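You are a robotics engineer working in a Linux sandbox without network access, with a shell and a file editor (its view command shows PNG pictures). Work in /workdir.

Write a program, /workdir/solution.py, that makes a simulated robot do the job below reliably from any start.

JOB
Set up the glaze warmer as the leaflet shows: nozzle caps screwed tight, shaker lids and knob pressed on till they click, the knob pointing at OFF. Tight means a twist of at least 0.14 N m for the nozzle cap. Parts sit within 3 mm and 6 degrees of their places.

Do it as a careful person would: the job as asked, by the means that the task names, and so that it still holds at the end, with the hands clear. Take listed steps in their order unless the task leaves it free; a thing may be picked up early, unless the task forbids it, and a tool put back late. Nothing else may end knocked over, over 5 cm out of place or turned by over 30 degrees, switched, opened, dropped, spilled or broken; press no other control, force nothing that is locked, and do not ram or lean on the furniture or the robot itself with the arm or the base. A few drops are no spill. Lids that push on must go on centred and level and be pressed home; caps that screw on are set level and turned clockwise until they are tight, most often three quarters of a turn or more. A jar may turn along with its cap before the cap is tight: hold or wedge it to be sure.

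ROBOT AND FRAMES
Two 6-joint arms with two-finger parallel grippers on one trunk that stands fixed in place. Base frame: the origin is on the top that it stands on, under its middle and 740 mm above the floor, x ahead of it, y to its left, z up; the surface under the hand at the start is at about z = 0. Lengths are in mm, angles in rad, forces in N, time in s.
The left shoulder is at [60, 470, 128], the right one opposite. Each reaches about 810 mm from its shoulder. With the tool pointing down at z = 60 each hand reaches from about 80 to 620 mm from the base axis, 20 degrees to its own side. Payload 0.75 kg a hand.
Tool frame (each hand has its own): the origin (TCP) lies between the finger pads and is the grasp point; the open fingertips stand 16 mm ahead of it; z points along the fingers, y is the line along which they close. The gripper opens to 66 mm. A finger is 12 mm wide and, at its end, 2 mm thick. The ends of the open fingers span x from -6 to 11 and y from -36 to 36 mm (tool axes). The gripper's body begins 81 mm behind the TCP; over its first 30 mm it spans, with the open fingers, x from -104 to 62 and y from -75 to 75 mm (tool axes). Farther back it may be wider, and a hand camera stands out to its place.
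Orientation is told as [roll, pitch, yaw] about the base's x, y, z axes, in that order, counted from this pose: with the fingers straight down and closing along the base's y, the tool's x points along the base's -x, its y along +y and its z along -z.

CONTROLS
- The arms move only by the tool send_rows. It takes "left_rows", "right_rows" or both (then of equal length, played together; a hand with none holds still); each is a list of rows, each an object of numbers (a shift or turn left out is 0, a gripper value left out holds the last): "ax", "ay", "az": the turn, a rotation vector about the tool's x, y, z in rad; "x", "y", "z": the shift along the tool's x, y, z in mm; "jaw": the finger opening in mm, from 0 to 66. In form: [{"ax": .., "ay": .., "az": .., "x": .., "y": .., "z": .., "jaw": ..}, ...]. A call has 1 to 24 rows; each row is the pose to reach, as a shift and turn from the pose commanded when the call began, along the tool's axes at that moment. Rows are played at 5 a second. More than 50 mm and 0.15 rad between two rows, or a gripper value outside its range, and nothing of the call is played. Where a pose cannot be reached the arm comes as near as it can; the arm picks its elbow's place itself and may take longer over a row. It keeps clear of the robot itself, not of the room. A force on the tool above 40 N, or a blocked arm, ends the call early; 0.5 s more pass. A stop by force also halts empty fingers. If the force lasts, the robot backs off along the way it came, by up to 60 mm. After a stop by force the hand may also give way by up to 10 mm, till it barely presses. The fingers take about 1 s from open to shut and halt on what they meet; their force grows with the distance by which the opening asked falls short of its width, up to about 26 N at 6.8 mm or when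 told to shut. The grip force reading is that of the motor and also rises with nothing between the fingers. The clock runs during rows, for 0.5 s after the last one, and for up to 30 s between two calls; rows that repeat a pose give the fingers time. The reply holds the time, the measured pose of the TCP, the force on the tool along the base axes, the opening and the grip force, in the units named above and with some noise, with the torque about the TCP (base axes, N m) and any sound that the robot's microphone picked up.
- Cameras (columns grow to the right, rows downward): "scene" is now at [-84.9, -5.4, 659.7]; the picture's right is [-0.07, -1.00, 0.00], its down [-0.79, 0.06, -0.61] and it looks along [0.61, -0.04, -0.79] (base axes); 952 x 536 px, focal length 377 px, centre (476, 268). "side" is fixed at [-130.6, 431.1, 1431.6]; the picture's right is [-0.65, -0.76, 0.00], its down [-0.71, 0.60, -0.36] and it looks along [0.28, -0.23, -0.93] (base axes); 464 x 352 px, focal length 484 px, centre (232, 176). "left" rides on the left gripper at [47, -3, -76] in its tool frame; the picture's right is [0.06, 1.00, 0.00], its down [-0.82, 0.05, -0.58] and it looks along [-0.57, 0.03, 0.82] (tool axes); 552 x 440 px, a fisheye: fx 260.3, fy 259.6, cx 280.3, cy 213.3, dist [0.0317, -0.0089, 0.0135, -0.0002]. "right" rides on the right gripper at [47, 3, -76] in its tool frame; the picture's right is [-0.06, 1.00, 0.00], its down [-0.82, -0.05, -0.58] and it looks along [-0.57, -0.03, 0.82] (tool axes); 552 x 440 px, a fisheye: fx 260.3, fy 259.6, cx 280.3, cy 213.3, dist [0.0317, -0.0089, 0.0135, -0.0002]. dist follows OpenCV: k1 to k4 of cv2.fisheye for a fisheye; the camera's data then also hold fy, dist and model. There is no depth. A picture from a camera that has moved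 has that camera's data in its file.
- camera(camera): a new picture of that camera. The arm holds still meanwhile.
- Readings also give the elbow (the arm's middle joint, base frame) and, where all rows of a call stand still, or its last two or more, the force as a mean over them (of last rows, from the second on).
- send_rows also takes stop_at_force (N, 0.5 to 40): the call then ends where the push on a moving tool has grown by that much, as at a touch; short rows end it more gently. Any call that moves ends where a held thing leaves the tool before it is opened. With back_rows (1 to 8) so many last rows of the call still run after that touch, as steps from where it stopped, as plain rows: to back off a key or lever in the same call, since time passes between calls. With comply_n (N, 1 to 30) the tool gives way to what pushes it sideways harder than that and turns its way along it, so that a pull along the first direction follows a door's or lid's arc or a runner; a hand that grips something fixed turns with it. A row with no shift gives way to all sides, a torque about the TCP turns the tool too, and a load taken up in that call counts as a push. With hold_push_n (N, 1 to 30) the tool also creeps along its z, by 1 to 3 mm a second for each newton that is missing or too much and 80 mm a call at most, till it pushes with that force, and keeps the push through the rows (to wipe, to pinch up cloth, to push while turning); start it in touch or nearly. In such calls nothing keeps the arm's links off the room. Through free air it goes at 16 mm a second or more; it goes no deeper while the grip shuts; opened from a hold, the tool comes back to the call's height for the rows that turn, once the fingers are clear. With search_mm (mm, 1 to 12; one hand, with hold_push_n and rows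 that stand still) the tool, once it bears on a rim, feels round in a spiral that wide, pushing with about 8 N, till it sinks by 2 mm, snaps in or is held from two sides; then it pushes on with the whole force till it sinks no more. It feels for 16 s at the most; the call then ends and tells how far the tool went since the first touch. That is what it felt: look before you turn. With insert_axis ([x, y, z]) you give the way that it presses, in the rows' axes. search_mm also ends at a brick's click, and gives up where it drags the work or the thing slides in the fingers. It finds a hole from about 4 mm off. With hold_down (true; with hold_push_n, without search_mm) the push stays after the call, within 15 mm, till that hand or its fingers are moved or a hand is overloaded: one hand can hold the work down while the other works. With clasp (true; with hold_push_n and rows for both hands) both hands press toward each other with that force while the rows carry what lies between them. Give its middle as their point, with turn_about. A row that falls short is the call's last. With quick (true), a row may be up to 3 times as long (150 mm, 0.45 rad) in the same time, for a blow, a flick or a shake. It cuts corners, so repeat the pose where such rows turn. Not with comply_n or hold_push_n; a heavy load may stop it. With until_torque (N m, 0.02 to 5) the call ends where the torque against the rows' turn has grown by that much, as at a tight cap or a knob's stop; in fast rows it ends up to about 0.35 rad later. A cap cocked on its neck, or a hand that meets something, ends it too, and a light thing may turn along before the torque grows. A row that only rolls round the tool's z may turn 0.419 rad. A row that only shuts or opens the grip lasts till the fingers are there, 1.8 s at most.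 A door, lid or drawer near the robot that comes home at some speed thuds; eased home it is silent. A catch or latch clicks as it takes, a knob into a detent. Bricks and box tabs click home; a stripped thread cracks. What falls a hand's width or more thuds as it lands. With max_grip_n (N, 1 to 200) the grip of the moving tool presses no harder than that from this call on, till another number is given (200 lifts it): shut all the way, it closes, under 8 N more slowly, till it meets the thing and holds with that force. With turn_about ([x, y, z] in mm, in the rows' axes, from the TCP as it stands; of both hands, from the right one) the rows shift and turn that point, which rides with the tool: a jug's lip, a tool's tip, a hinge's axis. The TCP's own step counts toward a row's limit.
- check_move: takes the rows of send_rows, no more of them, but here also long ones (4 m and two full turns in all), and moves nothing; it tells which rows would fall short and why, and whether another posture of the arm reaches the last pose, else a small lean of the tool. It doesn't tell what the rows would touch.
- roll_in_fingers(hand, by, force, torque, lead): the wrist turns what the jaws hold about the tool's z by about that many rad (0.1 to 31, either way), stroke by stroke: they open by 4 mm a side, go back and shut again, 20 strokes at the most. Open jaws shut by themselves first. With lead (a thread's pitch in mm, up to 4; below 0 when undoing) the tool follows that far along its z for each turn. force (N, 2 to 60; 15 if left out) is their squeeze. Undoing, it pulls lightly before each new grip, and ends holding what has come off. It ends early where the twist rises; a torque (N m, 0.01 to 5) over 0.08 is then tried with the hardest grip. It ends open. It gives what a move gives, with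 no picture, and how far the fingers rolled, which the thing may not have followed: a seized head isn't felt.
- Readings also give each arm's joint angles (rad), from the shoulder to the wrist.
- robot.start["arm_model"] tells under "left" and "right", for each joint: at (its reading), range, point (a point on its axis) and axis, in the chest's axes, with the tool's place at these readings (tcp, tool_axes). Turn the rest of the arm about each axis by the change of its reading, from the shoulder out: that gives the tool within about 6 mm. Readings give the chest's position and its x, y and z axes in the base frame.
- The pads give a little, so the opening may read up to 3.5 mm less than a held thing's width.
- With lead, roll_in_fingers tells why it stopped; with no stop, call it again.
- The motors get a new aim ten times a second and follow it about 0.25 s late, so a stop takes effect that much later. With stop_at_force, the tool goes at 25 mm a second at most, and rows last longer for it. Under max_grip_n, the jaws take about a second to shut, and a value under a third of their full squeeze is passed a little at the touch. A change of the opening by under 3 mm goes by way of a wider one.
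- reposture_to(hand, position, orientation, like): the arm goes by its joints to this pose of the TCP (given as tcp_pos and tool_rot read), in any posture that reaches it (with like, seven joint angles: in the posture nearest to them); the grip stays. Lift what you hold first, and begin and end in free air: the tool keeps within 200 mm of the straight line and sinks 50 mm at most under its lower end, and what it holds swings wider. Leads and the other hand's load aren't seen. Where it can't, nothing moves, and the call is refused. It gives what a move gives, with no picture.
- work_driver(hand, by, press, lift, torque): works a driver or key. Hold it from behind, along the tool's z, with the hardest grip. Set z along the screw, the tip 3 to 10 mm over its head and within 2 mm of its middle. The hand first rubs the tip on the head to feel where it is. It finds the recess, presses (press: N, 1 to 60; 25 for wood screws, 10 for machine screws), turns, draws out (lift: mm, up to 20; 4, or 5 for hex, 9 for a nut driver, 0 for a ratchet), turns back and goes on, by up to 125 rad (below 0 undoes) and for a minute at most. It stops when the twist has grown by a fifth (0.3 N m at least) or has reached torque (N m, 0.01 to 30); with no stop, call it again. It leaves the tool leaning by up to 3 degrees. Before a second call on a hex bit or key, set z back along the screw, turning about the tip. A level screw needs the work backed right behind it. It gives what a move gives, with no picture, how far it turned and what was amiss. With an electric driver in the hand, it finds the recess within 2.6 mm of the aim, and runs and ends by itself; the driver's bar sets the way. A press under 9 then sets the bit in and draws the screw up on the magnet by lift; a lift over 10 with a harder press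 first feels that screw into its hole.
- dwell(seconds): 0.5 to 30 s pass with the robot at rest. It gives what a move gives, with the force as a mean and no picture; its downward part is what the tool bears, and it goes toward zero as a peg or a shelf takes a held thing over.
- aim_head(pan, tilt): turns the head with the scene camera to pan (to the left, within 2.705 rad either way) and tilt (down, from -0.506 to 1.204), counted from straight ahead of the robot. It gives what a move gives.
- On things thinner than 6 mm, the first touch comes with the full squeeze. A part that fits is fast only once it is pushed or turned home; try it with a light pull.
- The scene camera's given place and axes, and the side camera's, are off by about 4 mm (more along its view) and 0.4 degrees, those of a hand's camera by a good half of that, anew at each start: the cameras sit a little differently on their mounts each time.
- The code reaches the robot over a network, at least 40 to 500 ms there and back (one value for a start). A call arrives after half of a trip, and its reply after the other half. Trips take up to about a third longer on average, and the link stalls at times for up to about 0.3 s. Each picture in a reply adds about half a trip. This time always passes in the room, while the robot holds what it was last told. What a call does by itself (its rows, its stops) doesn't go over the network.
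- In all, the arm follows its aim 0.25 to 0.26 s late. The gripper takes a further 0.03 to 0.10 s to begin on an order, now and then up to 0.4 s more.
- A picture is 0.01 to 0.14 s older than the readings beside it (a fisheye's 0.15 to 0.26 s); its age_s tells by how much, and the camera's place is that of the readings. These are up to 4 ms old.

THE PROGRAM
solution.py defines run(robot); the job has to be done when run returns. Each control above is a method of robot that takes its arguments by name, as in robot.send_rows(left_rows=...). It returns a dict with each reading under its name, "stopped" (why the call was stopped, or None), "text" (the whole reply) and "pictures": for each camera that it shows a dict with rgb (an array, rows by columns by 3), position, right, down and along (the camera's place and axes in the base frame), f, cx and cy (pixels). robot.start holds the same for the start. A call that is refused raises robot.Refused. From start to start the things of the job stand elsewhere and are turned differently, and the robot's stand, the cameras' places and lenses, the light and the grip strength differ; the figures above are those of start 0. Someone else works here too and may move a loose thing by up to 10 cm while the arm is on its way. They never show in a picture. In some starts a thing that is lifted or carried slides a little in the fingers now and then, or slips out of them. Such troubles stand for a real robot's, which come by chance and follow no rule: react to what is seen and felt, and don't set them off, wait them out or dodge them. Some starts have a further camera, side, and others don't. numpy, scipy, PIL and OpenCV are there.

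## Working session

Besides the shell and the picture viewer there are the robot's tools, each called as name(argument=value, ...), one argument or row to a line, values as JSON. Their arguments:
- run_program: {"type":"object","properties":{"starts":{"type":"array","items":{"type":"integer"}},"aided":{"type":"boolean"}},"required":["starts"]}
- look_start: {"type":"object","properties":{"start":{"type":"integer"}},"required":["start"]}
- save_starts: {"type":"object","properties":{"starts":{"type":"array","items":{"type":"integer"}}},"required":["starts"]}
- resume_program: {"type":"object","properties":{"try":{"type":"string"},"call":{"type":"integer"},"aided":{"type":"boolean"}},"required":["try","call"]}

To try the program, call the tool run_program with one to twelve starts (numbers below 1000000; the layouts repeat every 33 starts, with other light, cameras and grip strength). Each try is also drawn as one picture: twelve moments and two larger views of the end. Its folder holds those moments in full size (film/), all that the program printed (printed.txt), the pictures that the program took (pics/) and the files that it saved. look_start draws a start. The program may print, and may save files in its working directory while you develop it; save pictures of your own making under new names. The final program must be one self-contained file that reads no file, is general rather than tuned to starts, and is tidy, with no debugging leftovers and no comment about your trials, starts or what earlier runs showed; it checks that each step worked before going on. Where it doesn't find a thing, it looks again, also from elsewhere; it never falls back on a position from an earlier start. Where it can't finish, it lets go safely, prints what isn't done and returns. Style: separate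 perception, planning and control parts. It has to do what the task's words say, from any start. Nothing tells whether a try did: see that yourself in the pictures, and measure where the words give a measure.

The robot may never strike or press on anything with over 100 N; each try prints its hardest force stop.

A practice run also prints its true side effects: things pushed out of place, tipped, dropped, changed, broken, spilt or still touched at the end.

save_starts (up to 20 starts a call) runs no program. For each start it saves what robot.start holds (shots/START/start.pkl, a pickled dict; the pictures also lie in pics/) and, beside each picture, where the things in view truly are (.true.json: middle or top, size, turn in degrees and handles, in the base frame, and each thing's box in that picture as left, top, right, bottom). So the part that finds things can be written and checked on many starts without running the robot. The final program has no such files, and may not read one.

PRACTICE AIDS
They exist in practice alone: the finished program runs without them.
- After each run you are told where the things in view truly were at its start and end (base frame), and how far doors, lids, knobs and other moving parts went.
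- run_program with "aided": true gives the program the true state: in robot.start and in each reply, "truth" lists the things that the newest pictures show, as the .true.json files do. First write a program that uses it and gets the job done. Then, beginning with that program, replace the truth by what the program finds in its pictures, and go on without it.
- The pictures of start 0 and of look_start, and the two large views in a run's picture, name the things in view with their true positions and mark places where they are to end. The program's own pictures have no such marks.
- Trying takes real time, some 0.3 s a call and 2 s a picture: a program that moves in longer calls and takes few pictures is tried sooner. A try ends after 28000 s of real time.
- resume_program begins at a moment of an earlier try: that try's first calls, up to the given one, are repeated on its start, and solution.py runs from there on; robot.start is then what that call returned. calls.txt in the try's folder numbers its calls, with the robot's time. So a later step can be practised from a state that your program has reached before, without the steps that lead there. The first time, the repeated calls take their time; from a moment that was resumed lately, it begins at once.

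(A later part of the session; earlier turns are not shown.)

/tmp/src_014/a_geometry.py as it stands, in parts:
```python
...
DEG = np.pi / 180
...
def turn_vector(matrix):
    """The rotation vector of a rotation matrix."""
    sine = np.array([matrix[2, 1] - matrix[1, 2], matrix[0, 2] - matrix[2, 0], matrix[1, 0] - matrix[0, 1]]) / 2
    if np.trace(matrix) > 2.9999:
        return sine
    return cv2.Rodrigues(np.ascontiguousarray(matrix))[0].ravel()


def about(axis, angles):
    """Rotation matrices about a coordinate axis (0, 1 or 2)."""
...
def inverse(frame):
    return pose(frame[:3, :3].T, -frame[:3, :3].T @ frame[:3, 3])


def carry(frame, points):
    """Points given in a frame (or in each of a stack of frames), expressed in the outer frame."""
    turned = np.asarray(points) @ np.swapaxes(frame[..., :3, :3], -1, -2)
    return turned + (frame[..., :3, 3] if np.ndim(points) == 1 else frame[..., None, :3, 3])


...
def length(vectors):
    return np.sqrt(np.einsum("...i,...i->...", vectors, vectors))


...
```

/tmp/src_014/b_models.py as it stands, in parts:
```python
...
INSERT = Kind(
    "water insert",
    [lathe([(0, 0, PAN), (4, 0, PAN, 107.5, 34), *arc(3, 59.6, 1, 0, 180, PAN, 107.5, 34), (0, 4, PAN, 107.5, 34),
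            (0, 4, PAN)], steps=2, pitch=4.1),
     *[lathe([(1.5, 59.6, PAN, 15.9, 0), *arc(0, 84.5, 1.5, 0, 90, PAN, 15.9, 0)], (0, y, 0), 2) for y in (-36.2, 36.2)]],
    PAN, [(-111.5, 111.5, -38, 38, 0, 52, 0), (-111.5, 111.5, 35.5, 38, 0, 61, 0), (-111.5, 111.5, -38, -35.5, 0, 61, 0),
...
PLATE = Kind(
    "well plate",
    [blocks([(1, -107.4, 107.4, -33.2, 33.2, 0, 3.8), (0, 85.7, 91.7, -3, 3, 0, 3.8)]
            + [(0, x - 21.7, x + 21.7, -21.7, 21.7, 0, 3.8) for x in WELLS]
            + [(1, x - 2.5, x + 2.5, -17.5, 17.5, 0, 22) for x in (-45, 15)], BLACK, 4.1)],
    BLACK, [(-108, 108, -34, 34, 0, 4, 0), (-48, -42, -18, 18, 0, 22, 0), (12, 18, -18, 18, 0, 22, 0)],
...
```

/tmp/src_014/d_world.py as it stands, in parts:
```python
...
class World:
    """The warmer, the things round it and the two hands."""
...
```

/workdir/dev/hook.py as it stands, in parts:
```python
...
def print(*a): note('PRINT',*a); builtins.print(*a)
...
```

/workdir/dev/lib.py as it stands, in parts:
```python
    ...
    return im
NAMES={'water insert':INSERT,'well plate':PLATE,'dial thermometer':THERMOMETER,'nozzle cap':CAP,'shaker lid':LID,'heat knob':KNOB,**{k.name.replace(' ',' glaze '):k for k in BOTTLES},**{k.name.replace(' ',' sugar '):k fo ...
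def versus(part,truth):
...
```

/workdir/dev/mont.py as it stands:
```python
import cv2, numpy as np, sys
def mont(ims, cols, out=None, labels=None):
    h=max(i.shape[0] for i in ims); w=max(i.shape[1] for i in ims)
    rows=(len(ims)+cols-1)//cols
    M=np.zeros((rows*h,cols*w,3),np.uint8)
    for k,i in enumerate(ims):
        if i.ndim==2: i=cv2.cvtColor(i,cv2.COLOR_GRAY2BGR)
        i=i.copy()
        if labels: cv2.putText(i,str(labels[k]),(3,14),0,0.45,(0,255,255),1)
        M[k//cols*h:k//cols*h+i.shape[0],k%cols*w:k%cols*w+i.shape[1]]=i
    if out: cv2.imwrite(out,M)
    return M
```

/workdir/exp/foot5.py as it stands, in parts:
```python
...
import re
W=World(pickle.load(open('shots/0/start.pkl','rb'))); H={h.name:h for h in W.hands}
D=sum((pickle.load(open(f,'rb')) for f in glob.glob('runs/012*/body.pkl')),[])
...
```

```bash
cd /workdir && cat dev/lib.py dev/view.py dev/state.py && cat > /tmp/a.py <<'E'
import sys; sys.path.insert(0,'dev')
from lib import *
import pickle
log,snaps=pickle.load(open('runs/014_start73/log.pkl','rb'))
W=World(pickle.load(open('shots/0/start.pkl','rb'))) if False else None
names=[k.name for k in [INSERT,PLATE]]
pl=[t['centre'] for t in log[0][2]['truth'] if t['name']=='well plate'][0]; origin=np.array([pl[0]-45,pl[1]-285,0])
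for s in snaps:
    if 410<s['n']<700:
        tr=[t for t in log[s['n']][2].get('truth',[]) if 'blue' in t['name']]
        P=[inverse(s['warmer'])@p[0] for p in s['parts']]
        i=min(range(len(P)),key=lambda i: length(P[i][:3,3]-[-52,-22,44]))
        print(s['n'],s['npic'],i,P[i][:3,3].round(1),(turn_vector(P[i][:3,:3]@about(2,-np.arctan2(P[i][1,0],P[i][0,0])))/DEG).round(1),'top',carry(P[i],60*Z).round(1),np.sqrt(np.diag(s['parts'][i][3])).round(3),[(np.subtract(t['centre'],origin),t['tilt']) for t in tr])
E
OMP_NUM_THREADS=1 python3 /tmp/a.py
```

```text
import pickle,time,glob,sys
sys.path.insert(0,'/workdir/dev')
from mont import mont
for _f in sorted(glob.glob('/workdir/src/*.py')): exec(compile(open(_f).read(),_f,'exec'))
np.set_printoptions(precision=2,suppress=True,linewidth=200)
def tool_pose(r,h):
    a=r[h+'_tool_rot']; return pose(turn(Z*a[2])@turn(Y*a[1])@turn(X*a[0])@DOWN,r[h+'_tcp_pos'])
def draw(pic,bodies,s=2,col=(255,0,255)):
    im=cv2.resize(pic.rgb[...,::-1],None,fx=s,fy=s,interpolation=cv2.INTER_CUBIC)
    for b in bodies:
        c=Contour(pic,b,bodies,2000)
        if len(c):
            for u in c.trace()[0]: cv2.circle(im,tuple(np.rint((u+.5)*s*16-8).astype(int)),8,col,-1,cv2.LINE_AA,4)
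    cs,_=cv2.findContours(cv2.resize(pic.valid.astype('u1'),im.shape[1::-1],interpolation=0),cv2.RETR_LIST,cv2.CHAIN_APPROX_NONE); cv2.drawContours(im,cs,-1,(255,128,0),1)
    return im
NAMES={'water insert':INSERT,'well plate':PLATE,'dial thermometer':THERMOMETER,'nozzle cap':CAP,'shaker lid':LID,'heat knob':KNOB,**{k.name.replace(' ',' glaze '):k for k in BOTTLES},**{k.name.replace(' ',' sugar '):k for k in SHAKERS}}
def versus(part,truth):
    c=[t for t in truth if NAMES.get(t['name']) is part.kind]
    if not c: return None
    t=min(c,key=lambda t:length(part.centre-t['centre']))
    yaw=wrapped(heading(part.pose[:3,0])/DEG-t['yaw']+90*(part.kind is KNOB),360/part.kind.folds) if part.kind.folds<9 and t['tilt']<20 else 0
    return np.r_[part.centre-t['centre'],tilt_of(part.pose)/DEG-t['tilt'],yaw],t
"""python3 dev/view.py run call[,call..] [crop x0,y0,x1,y1] [scale] [raw]"""
import sys; sys.path.insert(0,'/workdir/dev')
from lib import *
import functools
@functools.cache
def load_run(run):
    d,=glob.glob(f'/workdir/runs/{run.split("_")[0]}_start{run.split("_")[1]}'); log,sn=pickle.load(open(d+'/log.pkl','rb'))
    files=sorted(f for f in glob.glob(d+'/pics/*.png') if '/000_' not in f)
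    return d,log,{s['n']:s for s in sn},files
def snap(run,n):
    d,log,sn,files=load_run(run); s=sn[n]; data=dict(log[n][2]['pictures'][s['cam']]); data['rgb']=cv2.imread(files[s['npic']-1])[...,::-1].copy()
    p=Picture(data); p.pose=s['pose']; p.doubt=s['doubt']
    kinds=(INSERT, PLATE, *BOTTLES, *SHAKERS, KNOB, THERMOMETER, *[CAP, LID] * 3)
    parts=[Thing(k,q[0]) for k,q in zip(kinds,s['parts'])]
    for t,q in zip(parts,s['parts']): t.known,t.seated=q[1:3]
    return p,s,parts,Thing(WARMER,s['warmer'])
if __name__=='__main__':
    a=sys.argv; crop=[int(x) for x in a[3].split(',')] if len(a)>3 and a[3]!='-' else [0,0,552,440]; sc=float(a[4]) if len(a)>4 else 1; mode=a[5] if len(a)>5 else 'd'
    ims=[]
    for n in a[2].split(','):
        run=a[1]
        if ':' in n: run,n=n.split(':')
        p,s,parts,w=snap(run,int(n))
        for m in mode:
            im=draw(p,[w]+[t for t in parts if t.known] if m=='d' else [],sc); im=im[int(crop[1]*sc):int(crop[3]*sc),int(crop[0]*sc):int(crop[2]*sc)].copy(); cv2.putText(im,n,(4,16),0,.55,(0,255,255),2); ims.append(im)
    k=max(1,min(len(ims),1700//ims[0].shape[1])); ims+=[ims[0]*0]*(-len(ims)%k)
    cv2.imwrite('/workdir/v/a.png',np.vstack([np.hstack(ims[i:i+k]) for i in range(0,len(ims),k)]))
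"""world as it was after a look"""
from view import *
UN=np.r_[DEG,DEG,DEG,1,1,1]
def world_at(run,n):
    d,log,sn,files=load_run(run); p,s,parts,w=snap(run,n); W=World(log[0][2]); W.parts=parts; W.warmer=w; W.leaflet=Thing(LEAFLET,s['leaflet'])
    for t,q in zip(parts,s['parts']): t.doubt=q[3]
    m=[r for _,_,r in log[:n] if 'left_tcp_pos' in r][-1]
    for h in W.hands: h.read(m)
    h=W.hands[s['cam']=='right']; h.mount=s['mount']; h.hold=s['hold']; h.seized=s['seized']; h.load=None if s['load'] is None else parts[s['load']]
    h.drift.learn(h.joints,(np.zeros(6),spread(3*DEG,10)),(twist_between(h.chain.forward(h.joints),p.pose@inverse(h.mount)),spread(.1*DEG,.2)))
    return W,h,p
412 126 7 [-52.4 -22.   47.7] [-0.2 -0.   0. ] top [-52.5 -21.8 107.7] [0.   0.   0.01 0.19 0.19 0.05] [(array([-53., -23.,  78.]), 1)]
414 127 7 [-52.2 -21.4  44.2] [ 0.  -0.3 -0. ] top [-52.5 -21.4 104.2] [0.   0.   0.01 0.2  0.19 0.05] [(array([-52., -22.,  74.]), 0)]
417 128 7 [-52.2 -21.3  44. ] [-0.3 -0.   0. ] top [-52.2 -21.1 104. ] [0.   0.   0.04 0.3  0.3  0.14] [(array([-52., -21.,  74.]), 0)]
421 129 7 [-52.4 -21.4  44.1] [-0.3  0.   0. ] top [-52.3 -21.1 104.1] [0.   0.   0.04 0.21 0.23 0.14] [(array([-52., -21.,  74.]), 0)]
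423 130 7 [-52.4 -21.4  44.1] [-0.3  0.   0. ] top [-52.3 -21.1 104.1] [0.   0.   0.04 0.21 0.23 0.14] [(array([-52., -21.,  74.]), 0)]
428 131 7 [-52.5 -21.5  44.4] [-0.  -0.2 -0. ] top [-52.7 -21.5 104.4] [0.   0.   0.03 0.17 0.22 0.14] [(array([-52., -21.,  74.]), 0)]
430 132 7 [-52.6 -21.4  44.3] [ 0.2 -0.2  0. ] top [-52.8 -21.7 104.3] [0.   0.   0.03 0.15 0.23 0.15] [(array([-52., -21.,  74.]), 0)]
434 133 7 [-52.6 -21.4  44.4] [ 0.3 -0.2  0. ] top [-52.8 -21.7 104.4] [0.   0.   0.03 0.15 0.24 0.15] [(array([-52., -21.,  74.]), 0)]
438 134 7 [-52.7 -21.2  44.3] [ 0.3 -0.2  0. ] top [-52.9 -21.6 104.3] [0.   0.   0.02 0.15 0.24 0.18] [(array([-52., -21.,  74.]), 0)]
441 135 7 [-52.7 -21.2  44.3] [ 0.3 -0.2  0. ] top [-52.9 -21.6 104.3] [0.   0.   0.02 0.15 0.24 0.18] [(array([-52., -21.,  74.]), 0)]
443 136 7 [-52.7 -21.2  44.3] [ 0.3 -0.2  0. ] top [-52.9 -21.6 104.3] [0.   0.   0.02 0.15 0.24 0.18] [(array([-52., -21.,  74.]), 0)]
448 137 7 [-52.7 -21.2  44.3] [ 0.3 -0.2  0. ] top [-52.9 -21.6 104.3] [0.   0.   0.02 0.15 0.24 0.18] [(array([-52., -21.,  74.]), 0)]
450 138 7 [-52.9 -21.   44.4] [ 0.4 -0.2  0. ] top [-53.1 -21.4 104.4] [0.   0.   0.02 0.17 0.23 0.2 ] [(array([-52., -21.,  74.]), 0)]
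453 139 7 [-52.9 -20.8  44.4] [ 0.5 -0.1  0. ] top [-53.  -21.3 104.4] [0.   0.   0.02 0.17 0.23 0.23] [(array([-52., -21.,  74.]), 0)]
457 140 7 [-52.9 -20.8  44.4] [ 0.5 -0.1  0. ] top [-53.  -21.3 104.4] [0.   0.   0.02 0.17 0.23 0.23] [(array([-53., -23.,  74.]), 0)]
460 141 7 [-53.  -20.8  44.3] [ 0.5 -0.1  0. ] top [-53.1 -21.4 104.3] [0.   0.   0.02 0.2  0.26 0.26] [(array([-53., -23.,  74.]), 0)]
462 142 7 [-53.  -20.8  44.3] [ 0.5 -0.1  0. ] top [-53.1 -21.4 104.3] [0.   0.   0.02 0.2  0.26 0.26] [(array([-53., -23.,  74.]), 0)]
466 143 7 [-53.4 -21.3  44.2] [ 0.8 -0.2  0. ] top [-53.6 -22.1 104.2] [0.   0.   0.02 0.16 0.2  0.27] [(array([-53., -23.,  74.]), 0)]
468 144 7 [-53.6 -20.9  44. ] [ 0.5 -0.4  0. ] top [-54.  -21.5 104. ] [0.   0.   0.02 0.16 0.2  0.29] [(array([-53., -23.,  74.]), 0)]
473 145 7 [-53.5 -20.9  44. ] [ 0.6 -0.4  0. ] top [-54.  -21.5 104. ] [0.   0.   0.02 0.17 0.22 0.31] [(array([-53., -22.,  74.]), 0)]
476 146 7 [-53.5 -20.6  44.1] [ 0.4 -0.4  0. ] top [-54.  -21.  104.1] [0.   0.   0.02 0.18 0.2  0.33] [(array([-53., -22.,  74.]), 0)]
479 147 7 [-53.5 -20.5  44.1] [ 0.5 -0.4  0. ] top [-53.9 -21.  104.1] [0.01 0.   0.02 0.19 0.21 0.35] [(array([-53., -22.,  74.]), 0)]
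482 148 7 [-53.5 -20.5  44.1] [ 0.5 -0.4  0. ] top [-53.9 -21.  104.1] [0.01 0.01 0.02 0.23 0.25 0.37] [(array([-53., -22.,  74.]), 0)]
485 149 7 [-53.5 -20.5  44.1] [ 0.5 -0.4  0. ] top [-53.9 -21.  104.1] [0.01 0.01 0.02 0.26 0.27 0.39] [(array([-53., -22.,  74.]), 0)]
488 150 7 [-54.2 -19.5  43.9] [ 0.1 -0.8  0. ] top [-55.  -19.6 103.9] [0.   0.   0.02 0.2  0.22 0.4 ] [(array([-53., -22.,  74.]), 0)]
492 151 7 [-54.2 -19.5  43.9] [ 0.1 -0.8  0. ] top [-55.  -19.6 103.9] [0.01 0.   0.02 0.23 0.25 0.42] [(array([-53., -21.,  74.]), 0)]
495 152 7 [-54.2 -19.5  43.9] [ 0.1 -0.8  0. ] top [-55.  -19.6 103.9] [0.01 0.01 0.02 0.26 0.28 0.44] [(array([-53., -21.,  74.]), 0)]
498 153 7 [-54.2 -19.5  43.9] [ 0.1 -0.8  0. ] top [-55.  -19.6 103.9] [0.01 0.01 0.02 0.26 0.28 0.44] [(array([-53., -21.,  74.]), 0)]
501 154 7 [-54.3 -18.2  43.7] [-0.9 -1.1 -0. ] top [-55.4 -17.3 103.7] [0.01 0.01 0.02 0.23 0.24 0.45] [(array([-53., -21.,  74.]), 0)]
504 155 7 [-54.3 -18.2  43.7] [-0.9 -1.1 -0. ] top [-55.4 -17.3 103.7] [0.01 0.01 0.02 0.23 0.24 0.45] [(array([-53., -21.,  74.]), 0)]
507 156 7 [-54.2 -17.5  43.9] [-1.2 -1.  -0. ] top [-55.3 -16.2 103.8] [0.01 0.01 0.02 0.24 0.24 0.46] [(array([-53., -21.,  74.]), 0)]
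510 157 7 [-54.2 -17.5  43.9] [-1.2 -1.  -0. ] top [-55.3 -16.2 103.8] [0.01 0.01 0.02 0.24 0.24 0.46] [(array([-53., -21.,  74.]), 0)]
513 158 7 [-54.2 -17.5  43.9] [-1.2 -1.  -0. ] top [-55.3 -16.2 103.8] [0.01 0.01 0.02 0.24 0.24 0.46] [(array([-53., -21.,  74.]), 0)]
516 159 7 [-54.2 -17.5  43.9] [-1.2 -1.  -0. ] top [-55.3 -16.2 103.8] [0.01 0.01 0.02 0.24 0.24 0.46] [(array([-53., -21.,  74.]), 0)]
520 160 7 [-54.2 -17.5  43.8] [-1.2 -1.  -0. ] top [-55.3 -16.2 103.8] [0.01 0.01 0.02 0.23 0.26 0.48] [(array([-53., -21.,  74.]), 0)]
522 161 7 [-54.2 -17.5  43.8] [-1.2 -1.  -0. ] top [-55.3 -16.2 103.8] [0.01 0.01 0.02 0.23 0.26 0.48] [(array([-53., -21.,  74.]), 0)]
529 162 7 [-54.2 -17.5  43.8] [-1.2 -1.  -0. ] top [-55.3 -16.2 103.8] [0.01 0.01 0.02 0.23 0.26 0.48] [(array([-53., -21.,  74.]), 1)]
532 163 7 [-53.5 -17.6  43.5] [-1.3 -0.6 -0. ] top [-54.1 -16.3 103.5] [0.01 0.   0.02 0.19 0.26 0.48] [(array([-53., -21.,  74.]), 0)]
536 164 7 [-53.5 -17.6  43.5] [-1.3 -0.6 -0. ] top [-54.1 -16.3 103.5] [0.01 0.   0.02 0.19 0.26 0.48] [(array([-53., -21.,  74.]), 0)]
539 165 7 [-53.5 -17.6  43.5] [-1.3 -0.6 -0. ] top [-54.1 -16.3 103.5] [0.01 0.   0.02 0.19 0.26 0.48] [(array([-53., -21.,  74.]), 0)]
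545 166 7 [-53.5 -17.6  43.5] [-1.3 -0.6 -0. ] top [-54.1 -16.3 103.5] [0.01 0.   0.02 0.19 0.26 0.48] [(array([-52., -21.,  74.]), 0)]
548 167 7 [-53.3 -17.5  43.5] [-1.3 -0.5 -0. ] top [-53.8 -16.2 103.5] [0.01 0.   0.02 0.18 0.24 0.49] [(array([-53., -21.,  74.]), 0)]
554 168 7 [-53.3 -17.5  43.5] [-1.3 -0.5 -0. ] top [-53.8 -16.2 103.5] [0.01 0.   0.02 0.18 0.24 0.49] [(array([-52., -21.,  74.]), 0)]
557 169 7 [-52.9 -17.5  43.6] [-1.4 -0.5 -0. ] top [-53.4 -16.  103.6] [0.01 0.   0.02 0.17 0.25 0.51] [(array([-53., -21.,  74.]), 0)]
562 170 7 [-52.9 -17.5  43.6] [-1.4 -0.5 -0. ] top [-53.4 -16.  103.6] [0.01 0.   0.02 0.17 0.25 0.51] [(array([-52., -21.,  74.]), 1)]
565 171 7 [-52.9 -17.5  43.6] [-1.4 -0.5 -0. ] top [-53.4 -16.  103.6] [0.01 0.   0.02 0.17 0.25 0.51] [(array([-53., -21.,  74.]), 0)]
569 172 7 [-52.9 -17.5  43.6] [-1.4 -0.5 -0. ] top [-53.4 -16.  103.6] [0.01 0.   0.02 0.17 0.25 0.51] [(array([-52., -21.,  74.]), 1)]
572 173 7 [-52.9 -17.5  43.6] [-1.4 -0.5 -0. ] top [-53.4 -16.  103.6] [0.01 0.   0.02 0.17 0.25 0.51] [(array([-53., -21.,  74.]), 0)]
574 174 7 [-52.9 -17.5  43.6] [-1.4 -0.5 -0. ] top [-53.4 -16.  103.6] [0.01 0.   0.02 0.17 0.25 0.51] [(array([-52., -21.,  74.]), 1)]
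577 175 7 [-52.9 -17.5  43.6] [-1.4 -0.5 -0. ] top [-53.4 -16.  103.6] [0.01 0.   0.02 0.17 0.25 0.51] [(array([-53., -21.,  74.]), 0)]
580 176 7 [-52.9 -17.5  43.6] [-1.4 -0.5 -0. ] top [-53.4 -16.  103.6] [0.01 0.   0.02 0.17 0.25 0.51] [(array([-52., -21.,  74.]), 1)]
583 177 7 [-52.7 -17.5  43.6] [-1.5 -0.4 -0. ] top [-53.1 -16.  103.6] [0.01 0.   0.02 0.19 0.27 0.52] [(array([-53., -21.,  74.]), 0)]
585 178 7 [-52.7 -17.5  43.6] [-1.5 -0.4 -0. ] top [-53.1 -16.  103.6] [0.01 0.   0.02 0.19 0.27 0.52] [(array([-53., -21.,  74.]), 0)]
589 179 7 [-52.7 -17.5  43.6] [-1.5 -0.4 -0. ] top [-53.1 -16.  103.6] [0.01 0.   0.02 0.19 0.27 0.52] [(array([-52., -21.,  74.]), 1)]
592 180 7 [-52.7 -17.5  43.6] [-1.5 -0.4 -0. ] top [-53.1 -16.  103.6] [0.01 0.   0.02 0.19 0.27 0.52] [(array([-53., -21.,  74.]), 0)]
598 181 7 [-52.7 -17.5  43.6] [-1.5 -0.4 -0. ] top [-53.1 -16.  103.6] [0.01 0.   0.02 0.19 0.27 0.52] [(array([-52., -21.,  74.]), 0)]
601 182 7 [-52.7 -17.5  43.6] [-1.5 -0.4 -0. ] top [-53.1 -16.  103.6] [0.01 0.   0.02 0.19 0.27 0.52] [(array([-53., -21.,  74.]), 0)]
608 183 7 [-52.7 -17.5  43.6] [-1.5 -0.4 -0. ] top [-53.1 -16.  103.6] [0.01 0.   0.02 0.19 0.27 0.52] [(array([-52., -21.,  74.]), 1)]
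611 184 7 [-52.7 -17.5  43.6] [-1.5 -0.4 -0. ] top [-53.1 -16.  103.6] [0.01 0.   0.02 0.19 0.27 0.52] [(array([-53., -21.,  74.]), 0)]
614 185 7 [-52.7 -17.5  43.6] [-1.5 -0.4 -0. ] top [-53.1 -16.  103.6] [0.01 0.   0.02 0.19 0.27 0.52] [(array([-52., -21.,  74.]), 0)]
617 186 7 [-52.1 -17.6  43.7] [-1.4  0.1  0. ] top [-52.  -16.2 103.6] [0.01 0.   0.01 0.18 0.26 0.53] [(array([-53., -21.,  74.]), 0)]
622 187 7 [-52.1 -17.6  43.7] [-1.4  0.1  0. ] top [-52.  -16.2 103.6] [0.01 0.   0.01 0.18 0.26 0.53] [(array([-52., -21.,  74.]), 1)]
625 188 7 [-52.1 -17.6  43.7] [-1.4  0.1  0. ] top [-52.  -16.2 103.6] [0.01 0.   0.01 0.18 0.26 0.53] [(array([-53., -21.,  74.]), 0)]
629 189 7 [-52.1 -17.6  43.7] [-1.4  0.1  0. ] top [-52.  -16.2 103.6] [0.01 0.   0.01 0.18 0.26 0.53] [(array([-52., -21.,  74.]), 0)]
632 190 7 [-52.1 -17.6  43.7] [-1.4  0.1  0. ] top [-52.  -16.2 103.6] [0.01 0.   0.01 0.18 0.26 0.53] [(array([-53., -21.,  74.]), 0)]
636 191 7 [-52.1 -17.6  43.7] [-1.4  0.1  0. ] top [-52.  -16.2 103.6] [0.01 0.   0.01 0.18 0.26 0.53] [(array([-53., -21.,  74.]), 0)]
639 192 7 [-52.1 -17.6  43.7] [-1.4  0.1  0. ] top [-52.  -16.2 103.6] [0.01 0.   0.01 0.18 0.26 0.53] [(array([-53., -21.,  74.]), 0)]
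642 193 7 [-52.1 -17.6  43.7] [-1.4  0.1  0. ] top [-52.  -16.2 103.6] [0.01 0.   0.01 0.18 0.26 0.53] [(array([-53., -20.,  74.]), 1)]
646 194 7 [-52.1 -17.6  43.7] [-1.4  0.1  0. ] top [-52.  -16.2 103.6] [0.01 0.   0.01 0.18 0.26 0.53] [(array([-53., -21.,  74.]), 0)]
652 195 7 [-52.1 -17.6  43.7] [-1.4  0.1  0. ] top [-52.  -16.2 103.6] [0.01 0.   0.01 0.18 0.26 0.53] [(array([-53., -21.,  74.]), 0)]
654 196 7 [-52.1 -17.6  43.7] [-1.4  0.1  0. ] top [-52.  -16.2 103.6] [0.01 0.   0.01 0.18 0.26 0.53] [(array([-53., -21.,  74.]), 0)]
656 197 7 [-52.2 -17.7  44.5] [-1.5  0.1  0. ] top [-52.  -16.1 104.5] [0.01 0.   0.01 0.22 0.28 0.28] [(array([-53., -21.,  74.]), 0)]
659 198 7 [-52.  -17.5  44.4] [-1.3 -0.   0. ] top [-52.  -16.1 104.3] [0.   0.   0.01 0.14 0.16 0.27] [(array([-53., -21.,  74.]), 0)]
661 199 7 [-51.8 -17.2  44.4] [-1.3  0.   0. ] top [-51.8 -15.9 104.4] [0.   0.   0.01 0.12 0.14 0.27] [(array([-53., -21.,  74.]), 0)]
663 200 7 [-51.6 -17.1  44.4] [-1.3 -0.   0. ] top [-51.7 -15.8 104.3] [0.   0.   0.01 0.1  0.12 0.26] [(array([-53., -21.,  74.]), 0)]
665 201 7 [-51.9 -17.   44.1] [-0.9  0.   0. ] top [-51.9 -16.  104.1] [0.   0.   0.01 0.1  0.13 0.22] [(array([-53., -21.,  74.]), 0)]
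667 202 7 [-52.  -16.8  44.8] [-0.8  0.5  0. ] top [-51.5 -15.9 104.8] [0.   0.   0.01 0.1  0.13 0.2 ] [(array([-53., -21.,  74.]), 0)]
672 203 7 [-52.  -16.5  45.3] [-0.8  0.8  0. ] top [-51.2 -15.8 105.3] [0.   0.   0.01 0.1  0.12 0.2 ] [(array([-53., -21.,  74.]), 0)]
675 204 7 [-51.3 -16.   46.2] [-0.9  1.1  0. ] top [-50.2 -15.1 106.1] [0.   0.   0.01 0.1  0.12 0.19] [(array([-53., -21.,  74.]), 0)]
680 205 7 [-51.6 -15.8  46.3] [-0.8  0.4  0. ] top [-51.2 -15.  106.3] [0.   0.   0.01 0.09 0.12 0.18] [(array([-53., -21.,  74.]), 0)]
683 206 7 [-51.1 -16.2  46.9] [-0.6  0.9  0. ] top [-50.2 -15.6 106.9] [0.   0.   0.01 0.1  0.12 0.18] [(array([-53., -21.,  74.]), 0)]
686 207 7 [-51.1 -16.2  47.6] [-0.5  0.7  0. ] top [-50.4 -15.6 107.6] [0.   0.   0.01 0.09 0.12 0.18] [(array([-53., -21.,  74.]), 0)]
692 208 7 [-51.1 -16.2  47.6] [-0.5  0.7  0. ] top [-50.4 -15.6 107.6] [0.   0.   0.01 0.15 0.17 0.21] [(array([-46.,  -5., 136.]), 14)]
694 209 7 [-51.1 -16.2  47.6] [-0.5  0.7  0. ] top [-50.4 -15.6 107.6] [0.   0.   0.01 0.15 0.17 0.21] [(array([-165., -205.,   35.]), 27)]
```

```bash
cd /workdir && sed -n '/^class Gate/,$p' src/g_plan.py
```

```text
class Gate:
    """An opening that a part's foot meets `height` above its seat and is tried into by `stroke`.  A long
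    part is slanted `along` and `across` itself so that one edge or corner goes in first; it is pushed
    against the walls and then levelled.  If its middle is `guided` already, it is turned instead of
    shifted across."""
    height: float
    stroke: float
    along: float = 0.0
    across: float = 0.0
    guided: bool = False

    def way_in(self, kind, seated, shoulder):
        """The part's poses from just above the opening into it."""
        slants, halves = np.array([self.along, self.across]), kind.bounds[0, [1, 3]]
        sides = np.sign(slants) * np.sign((shoulder - seated[:3, 3]) @ seated[:3, :2])

        def at(shares, up, outward):
            """The pose with these shares of the slants, and the lowest corner so far up and outward."""
            slopes, shift = slants * shares, sides * outward
            yaw = self.guided * sides[0] * shift[1] / halves[0]
            return seated @ pose(about(2, yaw) @ turn(cross(Z, np.r_[sides * slopes, 0])),
                                 (shift[0], 0 if self.guided else shift[1], self.height + slopes @ halves + up))

        if not slants.any():
            return [at(0, 6, 0), at(0, -self.stroke, 0)]
        dip = -1.3 * (slants * halves)[slants > 0].min()
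        way = [at(1, 6, -3), at(1, dip, -3), at(1, dip, 1.5)]
        if self.along:
            return way + [at((1, 0), dip, (2, 1)), at(0, -self.stroke, (1.5, 0))]
        return way + [at(0, -self.stroke, 0)]


@dataclass(eq=False)
class Seat:
    """Where a part belongs: at `offset` in its host's frame.  `part` is the one that has been seen to
    sit there; it is `fast` once it has clicked or is tight.  A cap has been `turned` and has `sunk` so far."""
    label: str
    kind: Kind
    host: Thing
    offset: np.ndarray
    gates: list
    part: Thing = None
    fast: bool = False
    turned: float = 0.0
    sunk: float = 0.0
    tries: int = 0

    @property
    def done(self):
        return self.part is not None and (self.fast or self.kind not in (CAP, *PRESSED))

    @property
    def depth(self):
        return self.gates[0].height

    @property
    def pose(self):
        entry = self.host.pose @ shifted(self.offset, self.depth * Z)
        return pose(about(2, heading(entry[:3, 0])), entry[:3, 3] - self.depth * Z)

    @property
    def home(self):
        return shifted(self.pose, -self.sunk * Z)

    def stop(self):
        return Stop(self.pose, depth=self.depth, strictness=1 if self.kind is THERMOMETER else 4)

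    def nearest(self, place):
        return nearest_spin(self.kind, self.pose, place)

    def foot_heights(self, place):
        """How far the points round the part's foot lie above their places."""
        return carry(place, self.kind.shell[self.kind.shell[:, 2] < 0.5])[:, 2] - self.pose[2, 3]

    def is_past(self, gate, place):
        """Whether the part's foot is well inside a gate."""
        miss = twist_between(self.nearest(place), place)
        return length(miss[:3]) < 25 * DEG and length(miss[3:5]) < 9 \
            and self.foot_heights(place).max() < gate.height - 0.4 * gate.stroke


def seats_of(world):
    """The seats in the leaflet's order."""
    part = {thing.kind: thing for thing in world.parts}
    warmer, plate = world.warmer, part[PLATE]
    return [
        Seat("water insert", INSERT, warmer, pose(about(2, -np.pi / 2), (42.1, 0, 34)), [Gate(58, 15, 0.06, 0.17)]),
        Seat("well plate", PLATE, part[INSERT], pose(position=52 * Z), [Gate(34, 12, 0, 0.22), Gate(8.6, 9, 0.055, 0.12, True)]),
        Seat("thermometer", THERMOMETER, plate, pose(position=(88.7, 0, -38)), [Gate(42, 9)]),
        *[Seat(kind.name, kind, plate, pose(position=(x, 0, -48)), [Gate(52, 8)]) for kind, x in zip(BOTTLES, WELLS)],
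        *[Seat(f"cap of the {kind.name}", CAP, part[kind], pose(position=111 * Z), [Gate(7, 7)]) for kind in BOTTLES],
        *[Seat(kind.name, kind, warmer, pose(position=ring), [Gate(11, 7)]) for kind, ring in zip(SHAKERS, RINGS)],
        *[Seat(f"lid of the {kind.name}", LID, part[kind], pose(position=52 * Z), [Gate(8, 7)]) for kind in SHAKERS],
        Seat("heat knob", KNOB, warmer, pose(about(2, np.pi), SHAFT + 2 * Z), [Gate(10, 7)])]
```

```bash
cd /workdir && OMP_NUM_THREADS=1 python3 dev/view.py 014_73 466,468,479,488,501,507 130,90,430,370 1.8 d
```

```text
(no output)
```

View /workdir/v/a.png

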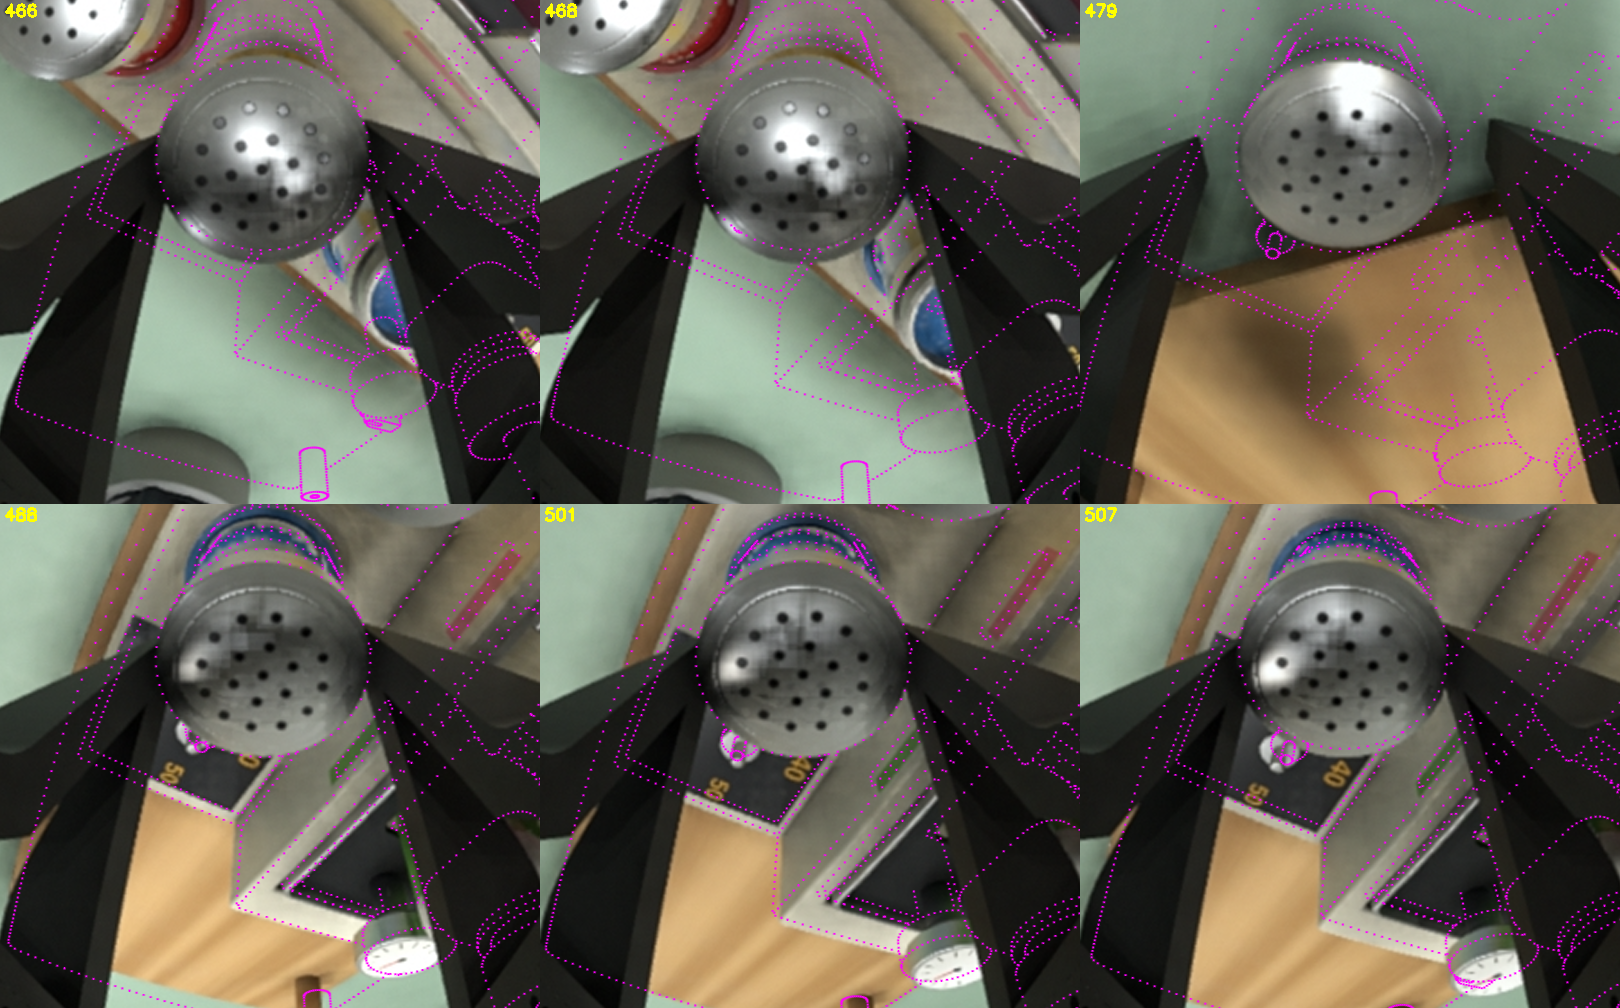

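```bash
cd /workdir && ls runs/014_start73/pics | grep png | wc -l; ls runs/014_start73/pics | grep png | tr '\n' ' ' | cut -c1-3000; head -5 runs/014_start73/calls.txt
```

```text
289
000_left.png 000_right.png 000_scene.png 000_side.png 008_scene.png 010_left.png 013_left.png 015_left.png 018_left.png 022_right.png 024_right.png 027_right.png 029_right.png 034_left.png 036_left.png 042_left.png 044_left.png 051_left.png 056_left.png 059_left.png 062_left.png 064_left.png 069_left.png 072_left.png 077_left.png 079_left.png 083_left.png 085_left.png 088_left.png 091_left.png 093_left.png 097_left.png 099_left.png 1000_left.png 1003_left.png 1005_left.png 1007_left.png 1009_left.png 106_left.png 109_left.png 113_left.png 115_left.png 117_left.png 121_left.png 123_left.png 128_left.png 132_left.png 136_left.png 138_left.png 141_left.png 146_left.png 152_left.png 156_left.png 158_left.png 164_left.png 170_left.png 174_left.png 176_left.png 180_left.png 183_left.png 186_left.png 190_left.png 193_left.png 196_left.png 198_left.png 202_left.png 204_left.png 210_left.png 214_left.png 217_left.png 221_right.png 223_right.png 226_right.png 233_right.png 236_left.png 238_left.png 244_left.png 246_left.png 250_left.png 253_left.png 257_right.png 259_right.png 262_right.png 264_right.png 268_right.png 272_right.png 275_left.png 277_left.png 280_left.png 287_left.png 293_left.png 300_left.png 305_left.png 309_left.png 315_left.png 321_left.png 327_left.png 334_left.png 339_left.png 343_left.png 349_left.png 357_left.png 360_left.png 366_left.png 369_right.png 371_right.png 374_right.png 376_right.png 379_right.png 382_right.png 386_left.png 388_left.png 391_left.png 393_left.png 397_left.png 399_left.png 402_left.png 406_right.png 408_right.png 411_right.png 413_right.png 421_right.png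 424_right.png 426_right.png 429_right.png 432_right.png 434_right.png 436_right.png 439_right.png 445_right.png 449_right.png 451_right.png 454_right.png 456_right.png 460_right.png 462_right.png 465_right.png 470_left.png 472_left.png 477_left.png 479_left.png 483_left.png 487_left.png 490_right.png 493_right.png 498_right.png 500_right.png 503_right.png 507_right.png 510_right.png 512_right.png 516_right.png 519_right.png 524_right.png 527_right.png 530_right.png 533_right.png 536_right.png 539_right.png 543_right.png 546_right.png 549_right.png 552_right.png 556_right.png 559_right.png 562_right.png 565_right.png 568_right.png 572_right.png 574_right.png 581_right.png 584_right.png 589_right.png 592_right.png 598_right.png 601_right.png 607_right.png 610_right.png 615_right.png 618_right.png 622_right.png 626_right.png 628_right.png 631_right.png 634_right.png 637_right.png 639_right.png 643_right.png 646_right.png 652_right.png 655_right.png 662_right.png 666_right.png 669_right.png 672_right.png 677_right.png 680_right.png 684_right.png 687_right.png 691_right.png 694_right.png 697_right.png 701_right.png 708_right.png 710_right.png 712_right.png 715_right.png 717_right.png 719_right.png 721_right.png 723_right.png 728_right.png 731_right.png 736_right.png 739_right.png 742_right.png 749_right.png 751_right.png 757_right.png 760_left.png 763_scene.png 76
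1 0.9 s reposture_to
2 4.8 s send_rows
3 5.8 s reposture_to
4 10.0 s send_rows
5 11.3 s aim_head
```

```bash
cd /workdir && sed -i "s|files=sorted(f for f in glob.glob(d+'/pics/\*.png') if '/000_' not in f)|files=sorted((f for f in glob.glob(d+'/pics/*.png') if '/000_' not in f),key=lambda f:int(f.split('/')[-1].split('_')[0]))|" dev/view.py && OMP_NUM_THREADS=1 python3 dev/view.py 014_73 466,468,479,488 150,50,410,270 1.6 dr
```

```text
(no output)
```

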